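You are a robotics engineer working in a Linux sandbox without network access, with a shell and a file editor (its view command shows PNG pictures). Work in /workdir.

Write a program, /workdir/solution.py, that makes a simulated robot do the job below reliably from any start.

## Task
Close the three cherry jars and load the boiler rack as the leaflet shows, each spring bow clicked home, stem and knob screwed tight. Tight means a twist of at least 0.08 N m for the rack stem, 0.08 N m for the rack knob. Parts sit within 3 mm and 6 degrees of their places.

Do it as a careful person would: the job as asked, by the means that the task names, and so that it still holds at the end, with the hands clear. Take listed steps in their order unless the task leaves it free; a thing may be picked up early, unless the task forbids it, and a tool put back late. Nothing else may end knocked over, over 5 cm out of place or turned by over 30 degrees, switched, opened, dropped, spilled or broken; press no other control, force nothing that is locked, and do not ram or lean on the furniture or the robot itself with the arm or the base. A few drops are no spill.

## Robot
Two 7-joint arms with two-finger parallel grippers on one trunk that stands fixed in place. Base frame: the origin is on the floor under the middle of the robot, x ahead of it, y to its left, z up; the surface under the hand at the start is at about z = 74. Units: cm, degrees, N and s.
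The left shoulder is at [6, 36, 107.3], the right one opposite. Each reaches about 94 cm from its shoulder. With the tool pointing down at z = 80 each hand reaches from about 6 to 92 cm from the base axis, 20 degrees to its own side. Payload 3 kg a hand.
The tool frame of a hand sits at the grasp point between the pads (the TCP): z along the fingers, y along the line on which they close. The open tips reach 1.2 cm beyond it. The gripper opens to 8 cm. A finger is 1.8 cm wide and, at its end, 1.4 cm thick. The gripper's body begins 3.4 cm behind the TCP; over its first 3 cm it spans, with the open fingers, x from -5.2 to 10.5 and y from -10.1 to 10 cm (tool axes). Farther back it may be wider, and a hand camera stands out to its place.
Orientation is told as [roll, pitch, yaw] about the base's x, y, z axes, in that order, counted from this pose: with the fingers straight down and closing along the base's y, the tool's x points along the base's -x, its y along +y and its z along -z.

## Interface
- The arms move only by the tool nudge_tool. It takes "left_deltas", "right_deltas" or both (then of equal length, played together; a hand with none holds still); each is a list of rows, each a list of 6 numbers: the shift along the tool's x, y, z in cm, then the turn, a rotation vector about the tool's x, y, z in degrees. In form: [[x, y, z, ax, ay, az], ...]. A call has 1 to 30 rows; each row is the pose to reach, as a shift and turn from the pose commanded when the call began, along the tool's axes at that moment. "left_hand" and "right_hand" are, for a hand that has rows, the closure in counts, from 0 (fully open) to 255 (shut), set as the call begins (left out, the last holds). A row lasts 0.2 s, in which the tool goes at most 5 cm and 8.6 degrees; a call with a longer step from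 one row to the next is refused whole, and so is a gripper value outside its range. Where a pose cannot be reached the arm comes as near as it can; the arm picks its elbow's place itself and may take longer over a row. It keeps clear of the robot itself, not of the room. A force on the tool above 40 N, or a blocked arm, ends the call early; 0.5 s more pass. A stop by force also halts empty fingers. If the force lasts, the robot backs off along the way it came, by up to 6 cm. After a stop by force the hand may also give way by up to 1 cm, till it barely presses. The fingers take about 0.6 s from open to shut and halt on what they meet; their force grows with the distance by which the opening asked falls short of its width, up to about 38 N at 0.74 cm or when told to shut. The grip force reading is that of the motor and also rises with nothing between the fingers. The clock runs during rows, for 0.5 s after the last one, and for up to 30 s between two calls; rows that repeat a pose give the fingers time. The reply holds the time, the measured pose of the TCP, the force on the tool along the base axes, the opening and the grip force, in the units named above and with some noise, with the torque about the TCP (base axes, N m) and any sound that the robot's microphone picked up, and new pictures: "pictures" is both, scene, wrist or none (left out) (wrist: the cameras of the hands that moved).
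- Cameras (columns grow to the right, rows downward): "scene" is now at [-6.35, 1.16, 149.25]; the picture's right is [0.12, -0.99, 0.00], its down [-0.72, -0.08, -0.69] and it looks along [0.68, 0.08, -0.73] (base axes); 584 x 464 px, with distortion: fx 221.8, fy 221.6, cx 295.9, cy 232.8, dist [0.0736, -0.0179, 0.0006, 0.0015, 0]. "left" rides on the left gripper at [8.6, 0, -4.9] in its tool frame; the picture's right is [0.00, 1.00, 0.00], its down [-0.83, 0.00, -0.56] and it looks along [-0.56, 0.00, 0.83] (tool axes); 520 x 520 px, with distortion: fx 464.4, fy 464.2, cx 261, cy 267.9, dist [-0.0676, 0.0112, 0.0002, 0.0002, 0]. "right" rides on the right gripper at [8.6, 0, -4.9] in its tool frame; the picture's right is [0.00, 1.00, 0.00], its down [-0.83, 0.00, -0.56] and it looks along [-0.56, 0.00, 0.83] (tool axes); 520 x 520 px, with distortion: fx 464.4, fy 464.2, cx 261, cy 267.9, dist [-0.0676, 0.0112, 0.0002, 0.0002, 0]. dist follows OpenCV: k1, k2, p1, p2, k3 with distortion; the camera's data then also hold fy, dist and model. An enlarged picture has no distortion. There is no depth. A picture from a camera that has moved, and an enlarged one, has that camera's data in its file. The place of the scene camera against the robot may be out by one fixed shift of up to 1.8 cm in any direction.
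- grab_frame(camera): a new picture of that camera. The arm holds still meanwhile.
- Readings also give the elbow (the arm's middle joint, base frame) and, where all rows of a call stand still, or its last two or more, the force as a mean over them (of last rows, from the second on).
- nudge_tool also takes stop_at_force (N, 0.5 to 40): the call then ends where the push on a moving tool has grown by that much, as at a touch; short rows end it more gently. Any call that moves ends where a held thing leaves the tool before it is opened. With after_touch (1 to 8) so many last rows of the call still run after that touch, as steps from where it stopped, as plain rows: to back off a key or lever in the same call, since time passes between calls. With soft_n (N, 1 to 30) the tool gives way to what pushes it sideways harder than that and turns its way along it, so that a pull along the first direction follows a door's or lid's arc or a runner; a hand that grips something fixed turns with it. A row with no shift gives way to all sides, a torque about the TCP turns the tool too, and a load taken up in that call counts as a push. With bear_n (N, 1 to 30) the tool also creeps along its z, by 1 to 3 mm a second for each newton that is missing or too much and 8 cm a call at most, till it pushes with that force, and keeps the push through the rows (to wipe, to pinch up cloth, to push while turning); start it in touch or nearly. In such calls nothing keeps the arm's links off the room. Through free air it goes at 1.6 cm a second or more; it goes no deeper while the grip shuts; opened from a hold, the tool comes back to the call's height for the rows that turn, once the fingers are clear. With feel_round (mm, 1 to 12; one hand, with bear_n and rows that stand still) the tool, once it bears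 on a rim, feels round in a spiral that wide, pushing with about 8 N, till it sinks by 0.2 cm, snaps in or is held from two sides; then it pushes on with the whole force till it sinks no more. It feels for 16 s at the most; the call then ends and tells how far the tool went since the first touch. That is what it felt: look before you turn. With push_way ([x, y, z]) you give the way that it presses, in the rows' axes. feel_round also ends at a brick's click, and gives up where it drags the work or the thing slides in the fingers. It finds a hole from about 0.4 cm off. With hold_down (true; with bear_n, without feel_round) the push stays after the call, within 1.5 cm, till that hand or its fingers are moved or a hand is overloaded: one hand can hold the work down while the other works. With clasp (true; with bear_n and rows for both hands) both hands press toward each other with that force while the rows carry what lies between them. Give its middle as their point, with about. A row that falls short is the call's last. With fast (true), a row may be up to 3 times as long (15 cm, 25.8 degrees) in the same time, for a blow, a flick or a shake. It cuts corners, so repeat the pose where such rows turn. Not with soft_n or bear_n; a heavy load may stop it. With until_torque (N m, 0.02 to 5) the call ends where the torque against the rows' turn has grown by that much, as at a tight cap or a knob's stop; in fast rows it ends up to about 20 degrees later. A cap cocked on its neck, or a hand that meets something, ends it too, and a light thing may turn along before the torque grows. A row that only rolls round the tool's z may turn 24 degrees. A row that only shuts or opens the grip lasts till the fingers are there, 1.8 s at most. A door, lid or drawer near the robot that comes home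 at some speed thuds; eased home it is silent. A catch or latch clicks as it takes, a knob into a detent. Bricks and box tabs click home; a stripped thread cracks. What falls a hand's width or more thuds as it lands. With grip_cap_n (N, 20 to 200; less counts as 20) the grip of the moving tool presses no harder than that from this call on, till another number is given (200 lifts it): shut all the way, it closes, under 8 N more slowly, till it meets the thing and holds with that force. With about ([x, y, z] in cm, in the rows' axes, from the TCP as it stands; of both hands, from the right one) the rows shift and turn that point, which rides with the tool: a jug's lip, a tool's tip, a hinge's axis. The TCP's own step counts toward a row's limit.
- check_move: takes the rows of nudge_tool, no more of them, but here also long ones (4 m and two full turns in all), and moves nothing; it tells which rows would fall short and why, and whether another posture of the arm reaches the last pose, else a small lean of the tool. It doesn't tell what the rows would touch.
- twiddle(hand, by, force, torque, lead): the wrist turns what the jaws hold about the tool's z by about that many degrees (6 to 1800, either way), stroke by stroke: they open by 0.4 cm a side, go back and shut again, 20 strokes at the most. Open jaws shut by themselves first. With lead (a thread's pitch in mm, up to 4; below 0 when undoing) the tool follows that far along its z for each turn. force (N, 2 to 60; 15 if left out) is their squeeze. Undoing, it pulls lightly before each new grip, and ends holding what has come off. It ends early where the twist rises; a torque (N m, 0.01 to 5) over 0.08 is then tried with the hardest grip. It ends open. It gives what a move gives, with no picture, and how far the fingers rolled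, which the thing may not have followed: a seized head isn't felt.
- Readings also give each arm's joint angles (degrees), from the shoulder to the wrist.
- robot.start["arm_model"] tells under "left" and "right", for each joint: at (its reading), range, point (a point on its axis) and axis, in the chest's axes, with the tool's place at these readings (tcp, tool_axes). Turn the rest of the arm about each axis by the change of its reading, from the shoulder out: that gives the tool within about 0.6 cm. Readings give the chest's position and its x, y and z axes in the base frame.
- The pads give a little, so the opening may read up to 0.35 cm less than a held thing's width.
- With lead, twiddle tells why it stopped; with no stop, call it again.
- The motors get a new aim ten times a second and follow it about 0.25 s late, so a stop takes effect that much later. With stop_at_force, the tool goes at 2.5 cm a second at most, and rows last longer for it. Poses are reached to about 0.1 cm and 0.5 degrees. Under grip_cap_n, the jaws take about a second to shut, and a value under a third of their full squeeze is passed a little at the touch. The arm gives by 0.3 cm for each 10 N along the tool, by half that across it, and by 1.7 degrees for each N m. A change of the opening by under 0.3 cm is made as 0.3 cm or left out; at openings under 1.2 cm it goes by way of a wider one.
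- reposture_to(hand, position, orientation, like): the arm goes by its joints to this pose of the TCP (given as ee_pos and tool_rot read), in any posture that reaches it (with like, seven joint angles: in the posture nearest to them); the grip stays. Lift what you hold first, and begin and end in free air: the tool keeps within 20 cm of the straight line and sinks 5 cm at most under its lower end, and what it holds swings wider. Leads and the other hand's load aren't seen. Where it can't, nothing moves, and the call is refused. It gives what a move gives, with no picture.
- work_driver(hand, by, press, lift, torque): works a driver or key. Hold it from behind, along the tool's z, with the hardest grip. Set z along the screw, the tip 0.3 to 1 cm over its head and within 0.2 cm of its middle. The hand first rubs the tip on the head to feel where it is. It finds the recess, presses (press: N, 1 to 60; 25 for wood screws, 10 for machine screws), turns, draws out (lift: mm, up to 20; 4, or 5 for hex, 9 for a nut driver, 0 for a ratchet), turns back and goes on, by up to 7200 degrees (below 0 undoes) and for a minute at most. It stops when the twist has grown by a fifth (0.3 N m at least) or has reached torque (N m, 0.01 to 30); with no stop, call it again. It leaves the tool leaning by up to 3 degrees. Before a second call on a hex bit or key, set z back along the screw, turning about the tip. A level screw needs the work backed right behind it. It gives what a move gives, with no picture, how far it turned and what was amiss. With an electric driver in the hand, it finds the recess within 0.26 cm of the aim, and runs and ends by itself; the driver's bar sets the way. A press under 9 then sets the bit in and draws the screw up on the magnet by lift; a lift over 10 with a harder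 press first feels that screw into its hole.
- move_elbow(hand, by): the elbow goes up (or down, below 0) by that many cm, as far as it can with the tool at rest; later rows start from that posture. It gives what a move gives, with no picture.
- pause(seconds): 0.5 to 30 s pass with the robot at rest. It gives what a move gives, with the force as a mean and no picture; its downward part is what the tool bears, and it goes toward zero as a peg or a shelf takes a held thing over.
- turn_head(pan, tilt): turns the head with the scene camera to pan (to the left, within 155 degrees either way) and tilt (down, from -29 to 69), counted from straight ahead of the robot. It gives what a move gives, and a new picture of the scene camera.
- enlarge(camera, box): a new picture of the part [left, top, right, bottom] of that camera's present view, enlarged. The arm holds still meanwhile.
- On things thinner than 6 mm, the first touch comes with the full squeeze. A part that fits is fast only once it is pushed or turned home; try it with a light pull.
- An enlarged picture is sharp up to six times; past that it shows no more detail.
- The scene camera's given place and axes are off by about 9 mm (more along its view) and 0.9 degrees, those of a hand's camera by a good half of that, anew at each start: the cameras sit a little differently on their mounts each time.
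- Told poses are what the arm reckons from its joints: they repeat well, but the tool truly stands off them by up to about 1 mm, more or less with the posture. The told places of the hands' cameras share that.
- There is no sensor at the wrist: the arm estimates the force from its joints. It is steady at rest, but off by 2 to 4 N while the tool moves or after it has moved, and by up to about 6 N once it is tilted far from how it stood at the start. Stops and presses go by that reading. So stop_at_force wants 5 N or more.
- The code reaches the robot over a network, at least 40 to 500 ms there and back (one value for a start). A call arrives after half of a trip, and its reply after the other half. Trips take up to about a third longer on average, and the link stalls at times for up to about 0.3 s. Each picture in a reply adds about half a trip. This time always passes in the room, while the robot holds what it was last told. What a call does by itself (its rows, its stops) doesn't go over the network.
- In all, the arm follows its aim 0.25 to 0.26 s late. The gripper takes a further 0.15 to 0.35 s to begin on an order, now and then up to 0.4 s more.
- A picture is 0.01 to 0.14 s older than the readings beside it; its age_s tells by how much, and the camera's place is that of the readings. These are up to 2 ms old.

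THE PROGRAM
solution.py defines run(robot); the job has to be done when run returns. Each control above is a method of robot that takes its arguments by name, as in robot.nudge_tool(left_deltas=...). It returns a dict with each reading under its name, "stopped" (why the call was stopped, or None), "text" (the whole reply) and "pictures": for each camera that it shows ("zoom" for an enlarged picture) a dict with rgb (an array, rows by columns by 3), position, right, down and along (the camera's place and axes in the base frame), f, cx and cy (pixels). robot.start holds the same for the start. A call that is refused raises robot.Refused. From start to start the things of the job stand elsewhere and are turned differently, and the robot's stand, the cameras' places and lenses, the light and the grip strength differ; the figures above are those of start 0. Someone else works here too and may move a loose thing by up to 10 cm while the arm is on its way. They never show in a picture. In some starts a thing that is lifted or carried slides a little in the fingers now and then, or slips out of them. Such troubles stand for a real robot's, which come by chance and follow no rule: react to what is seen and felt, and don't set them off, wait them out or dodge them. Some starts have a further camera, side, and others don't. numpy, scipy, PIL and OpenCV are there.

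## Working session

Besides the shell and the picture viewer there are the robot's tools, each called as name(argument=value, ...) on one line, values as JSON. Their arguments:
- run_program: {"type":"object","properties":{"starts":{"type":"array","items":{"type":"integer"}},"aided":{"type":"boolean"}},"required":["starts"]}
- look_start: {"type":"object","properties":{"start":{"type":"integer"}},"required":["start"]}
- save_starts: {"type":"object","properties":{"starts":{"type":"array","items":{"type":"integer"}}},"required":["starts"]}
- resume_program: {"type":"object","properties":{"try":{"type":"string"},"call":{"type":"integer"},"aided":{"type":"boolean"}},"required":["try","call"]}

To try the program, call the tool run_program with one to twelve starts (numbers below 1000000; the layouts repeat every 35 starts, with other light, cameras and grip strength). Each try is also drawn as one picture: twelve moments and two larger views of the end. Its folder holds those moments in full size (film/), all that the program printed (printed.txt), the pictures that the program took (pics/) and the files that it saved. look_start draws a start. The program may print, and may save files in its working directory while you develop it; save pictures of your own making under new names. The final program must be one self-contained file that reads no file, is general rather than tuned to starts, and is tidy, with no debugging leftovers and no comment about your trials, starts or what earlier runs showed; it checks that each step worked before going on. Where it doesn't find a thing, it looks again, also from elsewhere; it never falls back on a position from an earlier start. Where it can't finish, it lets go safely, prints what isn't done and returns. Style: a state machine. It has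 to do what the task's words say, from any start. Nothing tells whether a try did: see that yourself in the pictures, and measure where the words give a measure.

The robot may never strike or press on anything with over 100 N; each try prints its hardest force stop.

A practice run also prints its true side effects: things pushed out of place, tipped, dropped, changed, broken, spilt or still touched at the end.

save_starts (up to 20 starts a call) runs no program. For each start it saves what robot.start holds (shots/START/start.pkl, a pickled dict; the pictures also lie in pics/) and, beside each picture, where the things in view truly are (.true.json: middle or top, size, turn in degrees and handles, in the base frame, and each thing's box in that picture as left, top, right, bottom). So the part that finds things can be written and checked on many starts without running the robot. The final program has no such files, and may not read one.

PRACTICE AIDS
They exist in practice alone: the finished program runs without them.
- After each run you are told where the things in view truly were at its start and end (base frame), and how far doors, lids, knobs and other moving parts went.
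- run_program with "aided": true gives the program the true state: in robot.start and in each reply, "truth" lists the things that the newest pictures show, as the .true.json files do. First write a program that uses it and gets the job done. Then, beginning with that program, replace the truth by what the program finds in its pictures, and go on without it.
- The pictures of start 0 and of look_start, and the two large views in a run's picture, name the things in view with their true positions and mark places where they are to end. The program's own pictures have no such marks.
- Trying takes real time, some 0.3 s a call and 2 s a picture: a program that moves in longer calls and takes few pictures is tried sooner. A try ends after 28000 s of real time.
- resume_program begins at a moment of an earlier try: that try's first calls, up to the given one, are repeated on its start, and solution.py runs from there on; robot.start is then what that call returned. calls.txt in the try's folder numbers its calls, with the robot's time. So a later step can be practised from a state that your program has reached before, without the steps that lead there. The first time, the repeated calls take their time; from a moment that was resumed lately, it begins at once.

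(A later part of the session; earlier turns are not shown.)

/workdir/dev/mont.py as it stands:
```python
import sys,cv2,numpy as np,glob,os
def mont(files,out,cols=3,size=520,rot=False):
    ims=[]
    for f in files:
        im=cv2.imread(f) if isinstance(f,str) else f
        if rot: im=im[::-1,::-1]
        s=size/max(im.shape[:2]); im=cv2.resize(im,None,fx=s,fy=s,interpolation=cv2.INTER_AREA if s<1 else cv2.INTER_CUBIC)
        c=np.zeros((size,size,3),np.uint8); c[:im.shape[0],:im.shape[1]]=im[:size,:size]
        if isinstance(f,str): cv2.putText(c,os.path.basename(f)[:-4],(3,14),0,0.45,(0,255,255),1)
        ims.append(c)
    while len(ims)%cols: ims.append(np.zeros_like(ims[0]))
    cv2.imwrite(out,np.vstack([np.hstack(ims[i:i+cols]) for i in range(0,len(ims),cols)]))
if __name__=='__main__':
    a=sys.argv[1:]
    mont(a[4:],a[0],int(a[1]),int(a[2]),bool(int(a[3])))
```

run_program(starts=[0,4,9,12,15,18], aided=true)

```text
start 0: the program ran to its end; ended at 64 s after 39 calls; force stops 0; side effects: none; picture: runs/007_start0/film.png
truly, at the start (base frame, cm): boiler rack middle [57.9, 3.7, 76.3], turned 179.0 degrees; cherry jar middle [42.1, 38.7, 78.1], turned -177.0 degrees; rubber ring middle [47.9, -14.9, 76.5], turned 175.0 degrees; glass lid middle [56.8, -15.7, 77.0], turned -95.0 degrees; cherry jar middle [41.5, 15.7, 78.1], turned -62.0 degrees; rubber ring middle [47.2, -23.4, 76.5], turned 175.0 degrees; glass lid middle [56.1, -24.1, 77.0], turned -95.0 degrees; cherry jar middle [53.3, 35.5, 78.1], turned -82.0 degrees; rubber ring middle [46.5, -31.9, 76.5], turned 175.0 degrees; glass lid middle [55.4, -32.6, 77.0], turned -95.0 degrees; boiler thermometer middle [72.4, 37.5, 84.2], turned -119.0 degrees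; spring bow middle [71.2, -37.6, 74.6], turned 117.0 degrees; spring bow middle [74.9, -2.1, 74.6], turned -107.0 degrees; spring bow middle [77.6, -26.1, 74.6], turned 42.0 degrees; rack stem middle [65.6, 25.3, 83.1], turned -119.0 degrees; rack knob middle [69.0, 31.4, 78.1], turned -119.0 degrees
truly, at the end (base frame, cm): boiler rack middle [57.9, 3.7, 76.3], turned 179.0 degrees; cherry jar middle [42.1, 38.7, 78.1], turned -177.0 degrees; rubber ring middle [47.9, -14.9, 76.5], turned 175.0 degrees; glass lid middle [56.8, -15.7, 77.0], turned -95.0 degrees; cherry jar middle [41.5, 15.7, 78.1], turned -62.0 degrees; rubber ring middle [47.2, -23.4, 76.5], turned 175.0 degrees; glass lid middle [56.1, -24.1, 77.0], turned -95.0 degrees; cherry jar middle [53.3, 35.5, 78.1], turned -82.0 degrees; rubber ring middle [46.5, -31.9, 76.5], turned 175.0 degrees; glass lid middle [55.4, -32.6, 77.0], turned -95.0 degrees; boiler thermometer middle [72.4, 37.5, 84.2], turned -119.0 degrees; spring bow middle [71.2, -37.6, 74.6], turned 117.0 degrees; spring bow middle [74.9, -2.1, 74.6], turned -107.0 degrees; spring bow middle [77.6, -26.1, 74.6], turned 42.0 degrees; rack stem middle [65.6, 25.3, 83.1], turned -119.0 degrees; rack knob middle [69.0, 31.4, 78.1], turned -119.0 degrees
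7  4.22 97.83] left t=24.1 p=[57.09, 4.22, 97.76] r=[-0.2, 20.1, -32.1] F=[1.9, 1.7, -1.5] T=[-0.13, 0.24, 0.14] w=7.99 g=0.0 stop=None 
[26.5, 26.7, 6.4, 92.9, -2.4, 80.7, 1.5]
[19] zoom left
[19] [48.96  9.26 99.5 ] left t=25.6 p=[48.97, 9.33, 99.46] r=[0.1, 0.0, -32.0] F=[1.4, -0.1, -0.6] T=[-0.03, 0.04, 0.11] w=7.99 g=0.0 stop=None 
[24.8, -1.6, 7.0, 132.5, 0.1, 49.0, -0.3]
[21] zoom left
[21] [50.21 -3.5  99.5 ] left t=28.5 p=[50.26, -3.55, 99.44] r=[0.0, 0.1, 43.1] F=[0.6, 1.9, 0.6] T=[-0.16, 0.21, 0.2] w=7.99 g=0.0 stop=None 
[33.2, 12.5, 9.0, 114.2, -2.2, 53.5, 86.4]
[23] zoom left
[23] [ 59.54  -7.84 101.16] left t=31.1 p=[59.58, -7.86, 101.12] r=[0.1, 0.1, 98.1] F=[-0.5, -0.3, -1.2] T=[-0.06, -0.08, 0.16] w=7.99 g=0.0 stop=None 
[79.8, 41.2, -54.5, 85.8, 34.7, 71.0, 118.6]
[25]  left t=37.5 p=[27.99, 72.0, 113.94] r=[-0.2, -0.1, 54.9] F=[-0.4, 0.4, 0.1] T=[-0.04, 0.0, 0.13] w=7.99 g=0.0 stop=None 
[28] zoom right
[28] [ 41.62 -14.47  99.7 ] right t=44.1 p=[41.6, -14.46, 99.66] r=[-0.1, -0.1, -58.1] F=[0.8, 0.9, 0.7] T=[-0.17, -0.04, -0.04] w=7.99 g=0.1 stop=None 
[5.1, -18.6, 26.3, 148.6, 10.7, 48.8, 81.1]
[30] zoom right
[30] [ 30.28 -28.57  97.49] right t=47.1 p=[32.34, -26.16, 97.94] r=[1.2, -12.6, 4.1] F=[0.8, 1.8, 1.5] T=[-0.31, 0.13, -0.11] w=7.99 g=0.0 stop=None {'right hand out of reach, approached as far as the arm can': 'row 9 (row 9: joint 2, 4 at its end (1 is at the shoulder); short by 1.3 cm and 5.0 degrees)'}
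[-34.2, -98.3, 65.6, 173.6, 74.4, 90.9, -31.7]
[32] zoom right
[32] [ 46.27 -23.69  98.03] right t=49.8 p=[48.92, -24.87, 97.73] r=[1.6, 22.3, 5.0] F=[-0.3, -0.8, -0.2] T=[-0.1, -0.08, -0.09] w=7.99 g=0.2 stop=None 
[-86.5, -61.7, 83.7, 123.7, 51.9, 98.9, -33.8]
[34] zoom right
[34] [ 37.13 -26.48  99.7 ] right t=51.3 p=[39.46, -25.64, 99.74] r=[1.6, 2.2, 4.4] F=[0.3, 0.7, 0.2] T=[-0.12, -0.01, -0.11] w=7.99 g=0.1 stop=None 
[-56.9, -73.8, 65.7, 152.4, 61.3, 89.0, -36.3]
[36] zoom right
[36] [ 47.57 -33.93  99.7 ] right t=54.2 p=[48.04, -35.11, 99.15] r=[2.8, -0.8, 79.5] F=[-0.2, 0.2, 0.8] T=[-0.1, -0.02, -0.08] w=7.99 g=0.1 stop=None 
[-75.7, -48.3, 71.8, 142.6, 49.7, 70.1, -116.3]
[38] zoom right
[38] [ 56.98 -29.75 101.36] right t=56.5 p=[58.23, -33.12, 100.45] r=[0.8, -2.5, 134.3] F=[-0.8, 0.5, 0.2] T=[-0.13, -0.1, -0.03] w=7.99 g=0.1 stop=None 
[-93.4, -30.6, 90.1, 124.6, 36.0, 63.3, -157.2]
[40]  right t=63.9 p=[21.21, -68.33, 113.99] r=[-1.9, 2.1, -67.6] F=[-0.3, 0.8, 0.7] T=[-0.16, -0.05, 0.04] w=7.99 g=0.2 stop=None

start 4: the program ran to its end; ended at 76 s after 39 calls; force stops 0; side effects: none; picture: runs/007_start4/film.png
truly, at the start (base frame, cm): boiler rack middle [64.5, -3.9, 76.3], turned -18.0 degrees; cherry jar middle [41.0, 16.9, 78.1], turned 133.0 degrees; rubber ring middle [45.3, -26.5, 76.5], turned 172.0 degrees; glass lid middle [54.1, -27.8, 77.0], turned -98.0 degrees; cherry jar middle [77.1, 32.0, 78.1], turned -29.0 degrees; rubber ring middle [44.1, -34.9, 76.5], turned 172.0 degrees; glass lid middle [52.9, -36.2, 77.0], turned -98.0 degrees; cherry jar middle [76.9, 16.3, 78.1], turned 51.0 degrees; rubber ring middle [42.9, -43.4, 76.5], turned 172.0 degrees; glass lid middle [51.7, -44.6, 77.0], turned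 -98.0 degrees; boiler thermometer middle [60.6, 29.9, 84.2], turned -106.0 degrees; spring bow middle [75.5, -26.5, 74.6], turned 103.0 degrees; spring bow middle [66.9, -43.4, 74.6], turned -158.0 degrees; spring bow middle [68.8, -18.6, 74.6], turned 178.0 degrees; rack stem middle [56.6, 16.4, 83.1], turned -106.0 degrees; rack knob middle [58.6, 23.1, 78.1], turned -106.0 degrees
truly, at the end (base frame, cm): boiler rack middle [64.5, -3.9, 76.3], turned -18.0 degrees; cherry jar middle [41.0, 16.9, 78.1], turned 133.0 degrees; rubber ring middle [45.3, -26.5, 76.5], turned 172.0 degrees; glass lid middle [54.1, -27.8, 77.0], turned -98.0 degrees; cherry jar middle [77.1, 32.0, 78.1], turned -29.0 degrees; rubber ring middle [44.1, -34.9, 76.5], turned 172.0 degrees; glass lid middle [52.9, -36.2, 77.0], turned -98.0 degrees; cherry jar middle [76.9, 16.3, 78.1], turned 51.0 degrees; rubber ring middle [42.9, -43.4, 76.5], turned 172.0 degrees; glass lid middle [51.7, -44.6, 77.0], turned -98.0 degrees; boiler thermometer middle [60.6, 29.9, 84.2], turned -106.0 degrees; spring bow middle [75.5, -26.5, 74.6], turned 103.0 degrees; spring bow middle [66.9, -43.4, 74.6], turned -158.0 degrees; spring bow middle [68.8, -18.6, 74.6], turned 178.0 degrees; rack stem middle [56.6, 16.4, 83.1], turned -106.0 degrees; rack knob middle [58.6, 23.1, 78.1], turned -106.0 degrees
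, 50.5, -17.7, 54.6, 12.2, 96.6, -5.4]
[19] zoom left
[19] [55.8   2.03 99.5 ] left t=30.5 p=[55.77, 2.07, 99.55] r=[0.1, 0.0, -34.2] F=[0.7, 0.0, -1.3] T=[0.17, 0.14, 0.02] w=8.0 g=0.0 stop=None 
[54.2, 14.7, -21.1, 112.0, 6.3, 54.4, -4.2]
[21] zoom left
[21] [ 56.52 -10.77  99.5 ] left t=34.3 p=[56.46, -10.79, 99.5] r=[0.1, 0.0, 40.7] F=[2.4, 2.1, -2.1] T=[-0.05, 0.32, 0.02] w=8.0 g=0.1 stop=None 
[65.2, 31.3, -27.6, 89.5, 15.7, 63.2, 74.6]
[23] zoom left
[23] [ 65.66 -15.5  101.16] left t=37.6 p=[65.25, -15.29, 101.0] r=[-0.1, -0.1, 93.2] F=[1.3, -0.3, 0.1] T=[0.04, 0.18, 0.04] w=8.0 g=0.0 stop=None {'left hand out of reach, approached as far as the arm can': 'row 7 (row 7: joint 7 at its end (1 is at the shoulder); short by 0.5 cm and 2.0 degrees)'}
[65.0, 71.0, -74.1, 41.3, 65.6, 94.2, 118.7]
[25]  left t=45.4 p=[31.31, 73.78, 113.85] r=[-0.1, 0.1, 52.4] F=[1.1, 0.3, 1.6] T=[0.02, 0.23, 0.0] w=8.0 g=0.2 stop=None 
[28] zoom right
[28] [ 41.09 -24.84  99.7 ] right t=52.2 p=[41.05, -24.85, 99.68] r=[-0.1, 0.3, -73.3] F=[0.5, -0.1, -0.6] T=[0.04, 0.04, 0.01] w=8.0 g=0.0 stop=None 
[-6.4, -28.3, 24.7, 156.5, 15.3, 50.6, 79.2]
[30] zoom right
[30] [ 26.41 -35.43  97.49] right t=55.7 p=[31.95, -31.48, 98.36] r=[2.3, -9.5, -26.7] F=[1.5, -1.5, -1.7] T=[0.02, 0.25, 0.09] w=8.0 g=0.1 stop=None {'right hand out of reach, approached as far as the arm can': 'row 7 (row 7: joint 2, 4 at its end (1 is at the shoulder); short by 1.4 cm and 6.0 degrees)'}
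[-43.0, -98.8, 63.1, 173.8, 68.1, 92.6, -10.3]
[32] zoom right
[32] [ 43.12 -34.96  98.03] right t=58.5 p=[46.92, -38.84, 97.22] r=[2.7, 25.6, -25.3] F=[-0.2, 0.0, 0.6] T=[-0.17, -0.06, -0.06] w=8.0 g=0.0 stop=None 
[-102.5, -55.9, 82.6, 129.4, 50.7, 98.6, -23.2]
[34] zoom right
[34] [ 33.57 -35.23  99.7 ] right t=60.9 p=[38.51, -34.73, 99.87] r=[2.5, 5.3, -26.2] F=[1.4, -1.5, 1.0] T=[0.0, 0.21, 0.0] w=8.0 g=0.0 stop=None 
[-69.6, -73.2, 62.7, 155.2, 58.9, 91.4, -21.4]
[36] zoom right
[36] [ 41.66 -45.18  99.7 ] right t=64.8 p=[40.98, -47.31, 98.64] r=[5.9, -0.6, 48.6] F=[0.1, -1.0, 2.7] T=[-0.1, 0.03, 0.02] w=8.0 g=0.1 stop=None 
[-83.8, -46.6, 62.9, 150.6, 45.2, 70.0, -103.0]
[38] zoom right
[38] [ 51.84 -43.65 101.36] right t=68.0 p=[50.76, -50.82, 99.31] r=[3.0, -5.5, 103.6] F=[0.5, -0.6, 0.8] T=[-0.01, 0.17, 0.18] w=8.0 g=0.1 stop=None 
[-98.7, -20.2, 77.1, 133.8, 26.0, 59.8, -142.2]
[40]  right t=76.1 p=[17.3, -65.76, 113.19] r=[-3.2, 5.1, -83.3] F=[0.8, -1.1, -1.0] T=[0.11, 0.14, 0.04] w=8.0 g=0.0 stop=None

start 9: the program ran to its end; ended at 69 s after 39 calls; force stops 0; side effects: none; picture: runs/007_start9/film.png
truly, at the start (base frame, cm): boiler rack middle [60.7, 6.4, 76.3], turned 78.0 degrees; cherry jar middle [57.8, 25.1, 78.1], turned 174.0 degrees; rubber ring middle [64.2, -14.1, 76.5], turned -176.0 degrees; glass lid middle [73.1, -13.5, 77.0], turned -86.0 degrees; cherry jar middle [53.3, 35.5, 78.1], turned -120.0 degrees; rubber ring middle [64.8, -22.6, 76.5], turned -176.0 degrees; glass lid middle [73.7, -21.9, 77.0], turned -86.0 degrees; cherry jar middle [68.8, 37.7, 78.1], turned -131.0 degrees; rubber ring middle [65.4, -31.1, 76.5], turned -176.0 degrees; glass lid middle [74.3, -30.4, 77.0], turned -86.0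 degrees; boiler thermometer middle [87.9, 35.5, 84.2], turned -108.0 degrees; spring bow middle [54.0, -16.7, 74.6], turned 86.0 degrees; spring bow middle [79.2, -3.1, 74.6], turned -168.0 degrees; spring bow middle [78.6, 10.1, 74.6], turned 57.0 degrees; rack stem middle [83.5, 22.2, 83.1], turned -108.0 degrees; rack knob middle [85.7, 28.9, 78.1], turned -108.0 degrees
truly, at the end (base frame, cm): boiler rack middle [60.7, 6.4, 76.3], turned 78.0 degrees; cherry jar middle [57.8, 25.1, 78.1], turned 174.0 degrees; rubber ring middle [64.2, -14.1, 76.5], turned -176.0 degrees; glass lid middle [73.1, -13.5, 77.0], turned -86.0 degrees; cherry jar middle [53.3, 35.5, 78.1], turned -120.0 degrees; rubber ring middle [64.8, -22.6, 76.5], turned -176.0 degrees; glass lid middle [73.7, -21.9, 77.0], turned -86.0 degrees; cherry jar middle [68.8, 37.7, 78.1], turned -131.0 degrees; rubber ring middle [65.4, -31.1, 76.5], turned -176.0 degrees; glass lid middle [74.3, -30.4, 77.0], turned -86.0 degrees; boiler thermometer middle [87.9, 35.5, 84.2], turned -108.0 degrees; spring bow middle [54.0, -16.7, 74.6], turned 86.0 degrees; spring bow middle [79.2, -3.1, 74.6], turned -168.0 degrees; spring bow middle [78.6, 10.1, 74.6], turned 57.0 degrees; rack stem middle [83.5, 22.2, 83.1], turned -108.0 degrees; rack knob middle [85.7, 28.9, 78.1], turned -108.0 degrees
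.29] left t=22.3 p=[45.1, 14.87, 97.25] r=[0.1, -15.1, -28.5] F=[0.1, -0.9, -0.1] T=[0.36, 0.02, 0.0] w=8.0 g=0.1 stop=None 
[18.6, -14.4, 10.7, 155.8, 5.9, 23.3, -4.3]
[17] zoom left
[17] [59.84  6.86 97.83] left t=24.6 p=[59.83, 6.84, 97.81] r=[-0.1, 20.2, -28.6] F=[-1.1, 0.4, 1.2] T=[-0.07, -0.11, -0.04] w=8.0 g=0.1 stop=None 
[19.1, 29.0, 11.5, 89.6, -4.9, 82.2, 3.1]
[19] zoom left
[19] [51.44 11.41 99.5 ] left t=26.8 p=[51.44, 11.43, 99.52] r=[0.1, 0.0, -28.5] F=[0.6, -0.3, 0.4] T=[0.11, 0.13, -0.03] w=8.0 g=0.1 stop=None 
[15.9, 0.1, 12.5, 130.4, -0.2, 49.5, 0.0]
[21] zoom left
[21] [53.46 -1.25 99.5 ] left t=30.2 p=[53.51, -1.28, 99.48] r=[0.1, -0.1, 46.5] F=[0.2, -0.6, 0.8] T=[0.13, 0.09, 0.05] w=8.0 g=0.0 stop=None 
[26.3, 14.3, 12.6, 111.8, -3.9, 54.4, 87.3]
[23] zoom left
[23] [ 63.04  -5.02 101.16] left t=33.1 p=[63.04, -5.02, 101.12] r=[0.1, 0.2, 101.4] F=[-0.1, -1.0, -0.2] T=[0.17, 0.03, 0.02] w=8.0 g=0.0 stop=None 
[74.6, 43.2, -54.3, 82.6, 35.9, 72.4, 118.4]
[25]  left t=40.2 p=[27.96, 72.04, 113.96] r=[-0.3, 0.1, 54.8] F=[0.4, 0.1, 0.9] T=[0.14, 0.02, -0.03] w=8.0 g=0.1 stop=None 
[28] zoom right
[28] [ 59.88 -13.29  99.7 ] right t=46.5 p=[59.9, -13.26, 99.64] r=[-0.2, 0.2, -62.3] F=[-0.4, 2.5, 0.3] T=[-0.28, -0.28, -0.13] w=8.0 g=0.0 stop=None 
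[12.0, 11.0, 11.3, 116.0, -2.5, 53.4, 86.9]
[30] zoom right
[30] [ 47.55 -26.53  97.49] right t=49.8 p=[47.55, -26.51, 97.46] r=[0.0, -15.0, 13.1] F=[1.1, 0.7, -2.7] T=[-0.16, 0.05, -0.16] w=8.0 g=0.1 stop=None 
[13.0, -17.7, -0.2, 158.9, 0.0, 23.8, -0.3]
[32] zoom right
[32] [ 63.85 -22.82  98.03] right t=52.2 p=[63.85, -22.79, 97.97] r=[0.1, 20.0, 13.1] F=[1.5, 0.6, -0.2] T=[0.1, 0.09, -0.05] w=8.0 g=0.1 stop=None 
[12.7, 24.9, 0.2, 95.1, -0.1, 80.1, -0.2]
[34] zoom right
[34] [ 54.53 -24.94  99.7 ] right t=54.9 p=[54.6, -24.94, 99.69] r=[0.1, 0.1, 12.7] F=[0.4, 1.8, 0.9] T=[-0.32, 0.02, -0.13] w=8.0 g=0.1 stop=None 
[12.5, -2.9, 0.3, 133.7, 0.2, 49.3, 0.0]
[36] zoom right
[36] [ 64.4  -33.12  99.7 ] right t=58.3 p=[64.48, -33.05, 99.73] r=[0.1, 0.1, 87.8] F=[-1.2, 1.1, -0.3] T=[-0.11, -0.17, -0.16] w=8.0 g=0.1 stop=None 
[4.7, 10.9, -1.9, 115.8, 0.4, 53.4, -85.1]
[38] zoom right
[38] [ 74.09 -29.64 101.36] right t=61.8 p=[74.09, -29.67, 101.4] r=[0.0, -0.3, 142.7] F=[2.0, 0.4, 0.4] T=[-0.06, 0.0, 0.07] w=8.0 g=0.1 stop=None 
[0.5, 26.9, 5.8, 89.6, -2.7, 63.8, -135.8]
[40]  right t=69.3 p=[27.95, -71.98, 114.03] r=[0.0, -0.1, -54.9] F=[-0.7, 0.9, -0.2] T=[0.02, 0.02, -0.2] w=8.0 g=0.1 stop=None

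start 12: the program ran to its end; ended at 65 s after 39 calls; force stops 0; side effects: none; picture: runs/007_start12/film.png
truly, at the start (base frame, cm): boiler rack middle [69.6, 0.0, 76.3], turned 1.0 degrees; cherry jar middle [46.0, 7.6, 78.1], turned 128.0 degrees; rubber ring middle [59.4, -22.3, 76.5], turned 180.0 degrees; glass lid middle [68.3, -22.3, 77.0], turned -90.0 degrees; cherry jar middle [82.4, 24.4, 78.1], turned 1.0 degrees; rubber ring middle [59.3, -30.8, 76.5], turned 180.0 degrees; glass lid middle [68.2, -30.8, 77.0], turned -90.0 degrees; cherry jar middle [57.0, 22.5, 78.1], turned -18.0 degrees; rubber ring middle [59.3, -39.3, 76.5], turned 180.0 degrees; glass lid middle [68.2, -39.3, 77.0], turned -90.0 degrees; boiler thermometer middle [71.0, 35.6, 84.2], turned -83.0 degrees; spring bow middle [78.2, -14.8, 76.7], turned -6.0 degrees; spring bow middle [36.7, -24.0, 74.6], turned -114.0 degrees; spring bow middle [88.3, -18.5, 74.6], turned 98.0 degrees; rack stem middle [72.8, 21.7, 83.1], turned -83.0 degrees; rack knob middle [71.9, 28.7, 78.1], turned -83.0 degrees
truly, at the end (base frame, cm): boiler rack middle [69.6, 0.0, 76.3], turned 1.0 degrees; cherry jar middle [46.0, 7.6, 78.1], turned 128.0 degrees; rubber ring middle [59.4, -22.3, 76.5], turned 180.0 degrees; glass lid middle [68.3, -22.3, 77.0], turned -90.0 degrees; cherry jar middle [82.4, 24.4, 78.1], turned 1.0 degrees; rubber ring middle [59.3, -30.8, 76.5], turned 180.0 degrees; glass lid middle [68.2, -30.8, 77.0], turned -90.0 degrees; cherry jar middle [57.0, 22.5, 78.1], turned -18.0 degrees; rubber ring middle [59.3, -39.3, 76.5], turned 180.0 degrees; glass lid middle [68.2, -39.3, 77.0], turned -90.0 degrees; boiler thermometer middle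 [71.0, 35.6, 84.2], turned -83.0 degrees; spring bow middle [78.2, -14.8, 76.7], turned -6.0 degrees; spring bow middle [36.7, -24.0, 74.6], turned -114.0 degrees; spring bow middle [88.3, -18.5, 74.6], turned 98.0 degrees; rack stem middle [72.8, 21.7, 83.1], turned -83.0 degrees; rack knob middle [71.9, 28.7, 78.1], turned -83.0 degrees
om left
[17] [68.75  0.48 97.83] left t=22.6 p=[68.59, 0.64, 97.87] r=[0.0, 20.0, -29.4] F=[0.8, 0.5, -0.1] T=[-0.03, -0.12, -0.08] w=8.01 g=0.1 stop=None 
[25.1, 64.9, 15.1, 27.7, -12.7, 108.2, 2.9]
[19] zoom left
[19] [60.43  5.19 99.5 ] left t=25.0 p=[60.41, 5.15, 99.55] r=[0.1, -0.1, -29.5] F=[-0.7, 0.0, 1.3] T=[0.08, -0.12, 0.04] w=8.01 g=0.0 stop=None 
[12.4, 18.3, 18.7, 106.7, -7.1, 56.0, 4.7]
[21] zoom left
[21] [62.22 -7.51 99.5 ] left t=28.2 p=[62.16, -7.52, 99.55] r=[0.3, 0.1, 45.5] F=[-0.5, -0.9, -1.3] T=[0.0, 0.03, 0.12] w=8.01 g=0.0 stop=None 
[31.1, 33.3, 8.7, 82.4, -5.2, 65.0, 86.0]
[23] zoom left
[23] [ 71.72 -11.46 101.16] left t=30.8 p=[69.92, -10.81, 100.88] r=[-0.1, -0.2, 90.2] F=[-1.0, 0.7, -0.9] T=[-0.07, -0.12, -0.11] w=8.01 g=0.0 stop=None {'left hand out of reach, approached as far as the arm can': 'row 6 (row 6: joint 7 at its end (1 is at the shoulder); short by 0.5 cm and 2.0 degrees)'}
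[47.3, 66.2, -39.9, 28.6, 35.7, 91.0, 119.6]
[25]  left t=38.3 p=[41.85, 79.17, 113.67] r=[0.3, 0.1, 44.6] F=[-0.8, -0.5, 0.2] T=[-0.03, -0.05, -0.04] w=8.01 g=0.0 stop=None 
[28] zoom right
[28] [ 55.63 -20.94  99.7 ] right t=44.6 p=[55.69, -20.91, 99.63] r=[-0.3, 0.0, -69.3] F=[-1.1, -0.9, 1.4] T=[0.01, -0.09, 0.01] w=8.01 g=0.2 stop=None 
[-3.0, 0.6, 19.9, 129.6, -0.3, 50.1, 86.4]
[30] zoom right
[30] [ 41.72 -32.52  97.49] right t=47.8 p=[41.76, -32.5, 97.49] r=[0.1, -15.0, 5.5] F=[-0.7, -0.3, 0.7] T=[0.01, 0.07, -0.07] w=8.01 g=0.1 stop=None 
[6.2, -31.6, -0.9, 170.1, -0.7, 26.5, 0.5]
[32] zoom right
[32] [ 58.36 -30.89  98.03] right t=50.0 p=[58.37, -30.87, 98.0] r=[-0.1, 20.1, 5.6] F=[0.5, -0.2, -0.2] T=[-0.12, 0.16, -0.1] w=8.01 g=0.0 stop=None 
[6.4, 13.6, -0.8, 112.0, 0.1, 74.5, 0.0]
[34] zoom right
[34] [ 48.85 -31.82  99.7 ] right t=51.8 p=[48.89, -31.78, 99.65] r=[0.1, -0.1, 5.6] F=[0.1, 0.6, -0.6] T=[-0.19, -0.02, -0.1] w=8.01 g=0.0 stop=None 
[6.3, -14.2, -0.7, 146.3, 0.0, 47.8, 0.1]
[36] zoom right
[36] [ 57.61 -41.19  99.7 ] right t=55.0 p=[57.65, -41.17, 99.66] r=[0.1, -0.1, 80.7] F=[0.5, -0.4, -0.1] T=[-0.07, 0.14, -0.15] w=8.01 g=0.0 stop=None 
[5.9, 0.4, -11.7, 129.7, 0.3, 50.0, -86.6]
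[38] zoom right
[38] [ 67.66 -38.96 101.36] right t=57.6 p=[67.66, -38.93, 101.36] r=[0.0, 0.2, 135.5] F=[-1.4, 0.1, -0.4] T=[-0.1, -0.15, -0.15] w=8.01 g=0.1 stop=None 
[3.5, 14.9, -6.7, 107.7, 1.8, 57.3, -139.4]
[40]  right t=64.7 p=[27.99, -72.02, 113.92] r=[0.1, 0.0, -55.0] F=[-0.4, -0.9, 0.8] T=[-0.04, 0.02, 0.02] w=8.01 g=0.0 stop=None

start 15: the program ran to its end; ended at 77 s after 39 calls; force stops 0; side effects: none; picture: runs/007_start15/film.png
truly, at the start (base frame, cm): boiler rack middle [60.1, 5.5, 76.3], turned 11.0 degrees; cherry jar middle [75.6, 30.1, 78.1], turned 113.0 degrees; rubber ring middle [51.7, -11.8, 76.5], turned 179.0 degrees; glass lid middle [60.6, -12.0, 77.0], turned -91.0 degrees; cherry jar middle [77.5, 20.5, 78.1], turned -13.0 degrees; rubber ring middle [51.6, -20.3, 76.5], turned 179.0 degrees; glass lid middle [60.5, -20.5, 77.0], turned -91.0 degrees; cherry jar middle [68.2, 48.9, 78.1], turned 89.0 degrees; rubber ring middle [51.4, -28.8, 76.5], turned 179.0 degrees; glass lid middle [60.3, -29.0, 77.0], turned -91.0 degrees; boiler thermometer middle [63.3, 36.6, 84.2], turned -80.0 degrees; spring bow middle [42.0, -29.7, 74.6], turned 153.0 degrees; spring bow middle [82.8, -29.8, 74.6], turned 159.0 degrees; spring bow middle [77.6, 1.3, 74.6], turned 34.0 degrees; rack stem middle [65.7, 22.8, 83.1], turned -80.0 degrees; rack knob middle [64.5, 29.7, 78.1], turned -80.0 degrees
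truly, at the end (base frame, cm): boiler rack middle [60.1, 5.5, 76.3], turned 11.0 degrees; cherry jar middle [75.6, 30.1, 78.1], turned 113.0 degrees; rubber ring middle [51.7, -11.8, 76.5], turned 179.0 degrees; glass lid middle [60.6, -12.0, 77.0], turned -91.0 degrees; cherry jar middle [77.5, 20.5, 78.1], turned -13.0 degrees; rubber ring middle [51.6, -20.3, 76.5], turned 179.0 degrees; glass lid middle [60.5, -20.5, 77.0], turned -91.0 degrees; cherry jar middle [68.2, 48.9, 78.1], turned 89.0 degrees; rubber ring middle [51.4, -28.8, 76.5], turned 179.0 degrees; glass lid middle [60.3, -29.0, 77.0], turned -91.0 degrees; boiler thermometer middle [63.3, 36.6, 84.2], turned -80.0 degrees; spring bow middle [42.0, -29.7, 74.6], turned 153.0 degrees; spring bow middle [82.8, -29.8, 74.6], turned 159.0 degrees; spring bow middle [77.6, 1.3, 74.6], turned 34.0 degrees; rack stem middle [65.7, 22.8, 83.1], turned -80.0 degrees; rack knob middle [64.5, 29.7, 78.1], turned -80.0 degrees
4.1 p=[44.66, 14.26, 97.31] r=[0.0, -15.3, -29.6] F=[0.6, 0.9, 0.9] T=[-0.01, 0.17, -0.06] w=8.0 g=0.0 stop=None 
[23.1, -14.5, 6.9, 156.1, 4.1, 23.2, -3.2]
[17] zoom left
[17] [59.25  5.98 97.83] left t=26.9 p=[59.22, 5.98, 97.77] r=[0.2, 20.0, -29.2] F=[1.6, 0.7, 0.6] T=[-0.11, 0.06, 0.08] w=8.0 g=0.1 stop=None 
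[25.6, 28.3, 4.7, 90.2, -2.1, 81.7, 1.6]
[19] zoom left
[19] [50.93 10.67 99.5 ] left t=29.9 p=[51.0, 10.63, 99.58] r=[0.0, 0.0, -29.3] F=[0.6, 0.4, 2.3] T=[-0.11, 0.15, 0.04] w=8.0 g=0.0 stop=None 
[24.1, 0.1, 5.4, 130.3, 0.0, 49.7, 0.1]
[21] zoom left
[21] [52.73 -2.02 99.5 ] left t=34.4 p=[52.68, -1.96, 99.55] r=[0.0, 0.2, 45.7] F=[-0.2, -0.2, 0.3] T=[0.11, 0.07, -0.02] w=8.0 g=0.1 stop=None 
[33.1, 13.6, 6.3, 112.4, -1.5, 54.1, 85.8]
[23] zoom left
[23] [ 62.24  -5.96 101.16] left t=37.7 p=[62.17, -5.97, 101.16] r=[0.2, 0.1, 100.6] F=[1.5, -0.8, 1.4] T=[0.08, 0.13, -0.01] w=8.0 g=0.0 stop=None 
[75.7, 43.0, -54.2, 82.8, 35.7, 72.5, 118.6]
[25]  left t=46.1 p=[28.03, 71.98, 113.94] r=[0.0, -0.1, 55.1] F=[-0.2, -0.1, -0.2] T=[0.07, 0.06, 0.04] w=8.0 g=0.1 stop=None 
[28] zoom right
[28] [ 45.68 -11.57  99.7 ] right t=52.7 p=[45.64, -11.53, 99.71] r=[-0.2, 0.0, -56.2] F=[-0.4, -1.0, -0.4] T=[-0.06, -0.03, 0.04] w=8.0 g=0.1 stop=None 
[4.9, -9.2, 26.6, 139.7, 5.5, 48.9, 83.7]
[30] zoom right
[30] [ 34.84 -26.06  97.49] right t=56.8 p=[34.86, -26.1, 97.42] r=[0.0, -15.0, 19.1] F=[0.4, -0.7, -0.7] T=[0.06, 0.06, 0.17] w=8.0 g=0.0 stop=None 
[-23.5, -66.1, 55.3, 173.7, 63.8, 58.2, -41.8]
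[32] zoom right
[32] [ 50.64 -20.62  98.03] right t=59.5 p=[50.64, -20.58, 98.06] r=[-0.2, 20.1, 19.1] F=[0.5, -1.8, 0.3] T=[0.07, -0.06, -0.04] w=8.0 g=0.1 stop=None 
[-82.6, -37.6, 93.5, 121.8, 32.8, 80.9, -26.8]
[34] zoom right
[34] [ 41.61 -23.73  99.7 ] right t=61.8 p=[41.6, -23.73, 99.74] r=[0.0, 0.0, 19.1] F=[2.0, 0.2, 0.1] T=[-0.13, 0.2, 0.12] w=8.0 g=0.2 stop=None 
[-43.6, -48.6, 61.3, 152.0, 46.3, 65.5, -35.7]
[36] zoom right
[36] [ 52.3  -30.81  99.7 ] right t=65.7 p=[52.27, -30.86, 99.7] r=[0.2, 0.1, 94.1] F=[0.4, 0.0, -0.4] T=[-0.2, -0.02, 0.2] w=8.0 g=0.0 stop=None 
[-56.1, -17.2, 61.5, 139.2, 19.4, 51.0, -102.3]
[38] zoom right
[38] [ 61.56 -26.3  101.36] right t=68.8 p=[61.58, -26.31, 101.33] r=[0.3, -0.1, 149.0] F=[-0.4, -1.5, 0.0] T=[0.01, 0.02, 0.03] w=8.0 g=0.0 stop=None 
[-53.4, 15.2, 66.3, 118.8, -16.9, 56.4, -127.2]
[40]  right t=77.0 p=[27.96, -71.98, 114.02] r=[0.1, 0.2, -55.1] F=[2.0, 0.3, -0.6] T=[-0.07, 0.19, 0.09] w=8.0 g=0.1 stop=None

start 18: the program ran to its end; ended at 63 s after 39 calls; force stops 0; side effects: none; picture: runs/007_start18/film.png
truly, at the start (base frame, cm): boiler rack middle [56.4, -4.0, 76.3], turned -151.0 degrees; cherry jar middle [76.2, 4.1, 78.1], turned 119.0 degrees; rubber ring middle [59.9, -26.0, 76.5], turned 179.0 degrees; glass lid middle [68.8, -26.2, 77.0], turned -91.0 degrees; cherry jar middle [44.3, 13.5, 78.1], turned -78.0 degrees; rubber ring middle [59.7, -34.5, 76.5], turned 179.0 degrees; glass lid middle [68.7, -34.7, 77.0], turned -91.0 degrees; cherry jar middle [71.3, 37.4, 78.1], turned 177.0 degrees; rubber ring middle [59.6, -43.0, 76.5], turned 179.0 degrees; glass lid middle [68.5, -43.2, 77.0], turned -91.0 degrees; boiler thermometer middle [64.8, 27.2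, 84.2], turned -70.0 degrees; spring bow middle [87.7, -28.9, 74.6], turned -178.0 degrees; spring bow middle [46.5, -22.4, 74.6], turned -109.0 degrees; spring bow middle [83.4, -46.5, 74.6], turned 57.0 degrees; rack stem middle [69.5, 14.1, 83.1], turned -70.0 degrees; rack knob middle [67.1, 20.6, 78.1], turned -70.0 degrees
truly, at the end (base frame, cm): boiler rack middle [56.4, -4.0, 76.3], turned -151.0 degrees; cherry jar middle [76.2, 4.1, 78.1], turned 119.0 degrees; rubber ring middle [59.9, -26.0, 76.5], turned 179.0 degrees; glass lid middle [68.8, -26.2, 77.0], turned -91.0 degrees; cherry jar middle [44.3, 13.5, 78.1], turned -78.0 degrees; rubber ring middle [59.7, -34.5, 76.5], turned 179.0 degrees; glass lid middle [68.7, -34.7, 77.0], turned -91.0 degrees; cherry jar middle [71.3, 37.4, 78.1], turned 177.0 degrees; rubber ring middle [59.6, -43.0, 76.5], turned 179.0 degrees; glass lid middle [68.5, -43.2, 77.0], turned -91.0 degrees; boiler thermometer middle [64.8, 27.2, 84.2], turned -70.0 degrees; spring bow middle [87.7, -28.9, 74.6], turned -178.0 degrees; spring bow middle [46.5, -22.4, 74.6], turned -109.0 degrees; spring bow middle [83.4, -46.5, 74.6], turned 57.0 degrees; rack stem middle [69.5, 14.1, 83.1], turned -70.0 degrees; rack knob middle [67.1, 20.6, 78.1], turned -70.0 degrees
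left t=19.5 p=[42.56, 7.03, 97.3] r=[-0.2, -15.1, -38.4] F=[2.4, -0.1, 0.0] T=[-0.06, 0.15, 0.2] w=8.0 g=0.1 stop=None 
[56.9, -11.1, -19.6, 151.8, -7.9, 23.7, 5.5]
[17] zoom left
[17] [55.64 -3.39 97.83] left t=21.7 p=[55.63, -3.41, 97.79] r=[0.2, 20.1, -38.4] F=[1.8, -2.2, 0.4] T=[0.14, 0.31, 0.09] w=8.0 g=0.1 stop=None 
[54.5, 34.4, -20.9, 82.7, 10.3, 85.1, -6.3]
[19] zoom left
[19] [48.15  2.55 99.5 ] left t=23.5 p=[48.18, 2.53, 99.49] r=[0.0, -0.2, -38.4] F=[1.8, -0.9, -0.2] T=[0.15, 0.11, 0.08] w=8.0 g=0.1 stop=None 
[61.2, 3.8, -23.0, 126.2, 1.9, 50.2, -1.4]
[21] zoom left
[21] [ 47.94 -10.27  99.5 ] left t=26.5 p=[47.92, -10.29, 99.52] r=[0.1, 0.0, 36.5] F=[2.0, -0.6, 0.2] T=[0.01, 0.14, 0.08] w=8.0 g=0.1 stop=None 
[71.4, 19.1, -25.7, 106.7, 9.7, 56.5, 78.0]
[23] zoom left
[23] [ 56.72 -15.65 101.16] left t=29.1 p=[56.71, -15.64, 101.12] r=[0.0, 0.0, 91.7] F=[2.1, -1.6, 1.0] T=[0.04, 0.24, 0.2] w=8.0 g=0.0 stop=None 
[81.2, 47.8, -54.3, 75.0, 38.3, 75.9, 118.9]
[25]  left t=36.5 p=[28.1, 71.97, 113.99] r=[0.0, -0.1, 54.7] F=[1.8, -1.5, 1.2] T=[0.12, 0.29, 0.15] w=8.0 g=0.1 stop=None 
[28] zoom right
[28] [ 56.72 -24.41  99.7 ] right t=43.2 p=[56.73, -24.44, 99.7] r=[-0.2, -0.1, -73.1] F=[0.1, -1.6, 0.5] T=[0.15, 0.03, 0.05] w=8.0 g=0.1 stop=None 
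[-2.2, 0.6, 15.1, 129.4, -0.4, 50.2, 86.2]
[30] zoom right
[30] [ 42.05 -34.99  97.49] right t=46.9 p=[42.03, -35.06, 97.5] r=[0.2, -15.1, 1.3] F=[0.9, -0.9, -0.7] T=[0.18, 0.27, 0.08] w=8.0 g=0.2 stop=None 
[4.7, -31.4, -4.2, 170.0, -4.3, 26.3, 3.0]
[32] zoom right
[32] [ 58.76 -34.53  98.03] right t=49.0 p=[58.79, -34.46, 97.98] r=[-0.1, 20.1, 1.7] F=[-0.2, -1.3, 1.2] T=[-0.02, 0.03, -0.18] w=8.0 g=0.0 stop=None 
[6.7, 13.9, -5.3, 111.6, 1.1, 74.7, -0.9]
[34] zoom right
[34] [ 49.21 -34.79  99.7 ] right t=50.7 p=[49.17, -34.77, 99.7] r=[0.0, 0.1, 1.6] F=[-0.5, -0.8, 0.1] T=[0.01, 0.11, -0.11] w=8.0 g=0.0 stop=None 
[6.7, -14.0, -5.0, 146.0, -1.6, 48.1, 1.2]
[36] zoom right
[36] [ 57.29 -44.75  99.7 ] right t=53.8 p=[57.31, -44.79, 99.68] r=[0.0, -0.2, 76.7] F=[0.4, 0.1, 0.7] T=[-0.07, 0.35, 0.11] w=8.0 g=0.1 stop=None 
[6.3, 0.6, -16.1, 129.6, 0.5, 49.8, -86.7]
[38] zoom right
[38] [ 67.47 -43.22 101.36] right t=56.2 p=[67.49, -43.23, 101.28] r=[0.1, -0.2, 131.8] F=[-0.3, -0.8, 1.0] T=[-0.09, -0.07, -0.07] w=8.0 g=0.1 stop=None 
[3.2, 15.6, -10.7, 106.9, 3.5, 58.0, -140.8]
[40]  right t=63.0 p=[28.02, -72.02, 113.92] r=[-0.2, 0.1, -54.9] F=[1.2, -0.1, -0.1] T=[-0.19, 0.03, -0.14] w=8.0 g=0.0 stop=None
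```

```bash
cd /workdir; ls runs runs/*12
```

```text
runs:
002_start1
003_start0
004_start0
005_start0
006_start0
007_start0
007_start12
007_start15
007_start18
007_start4
007_start9

runs/007_start12:
calls.txt
film
film.png
pics
printed.txt
solution.py
survey.pkl
```

```bash
cd /workdir
python3 - <<'E'
import pickle,sys,cv2
sys.path.insert(0,'dev')
from mont import mont
o=pickle.load(open('runs/007_start15/survey.pkl','rb'))
b=lambda p:p['rgb'][...,::-1].copy()
mont([b(o['scene'])]+[b(p) for p in o['tiles']]+[b(o['left'][0]),b(o['left'][2]),b(o['right'][0]),b(o['right'][3])],'/tmp/m1.png',3,480)
E
```

```text
(no output)
```

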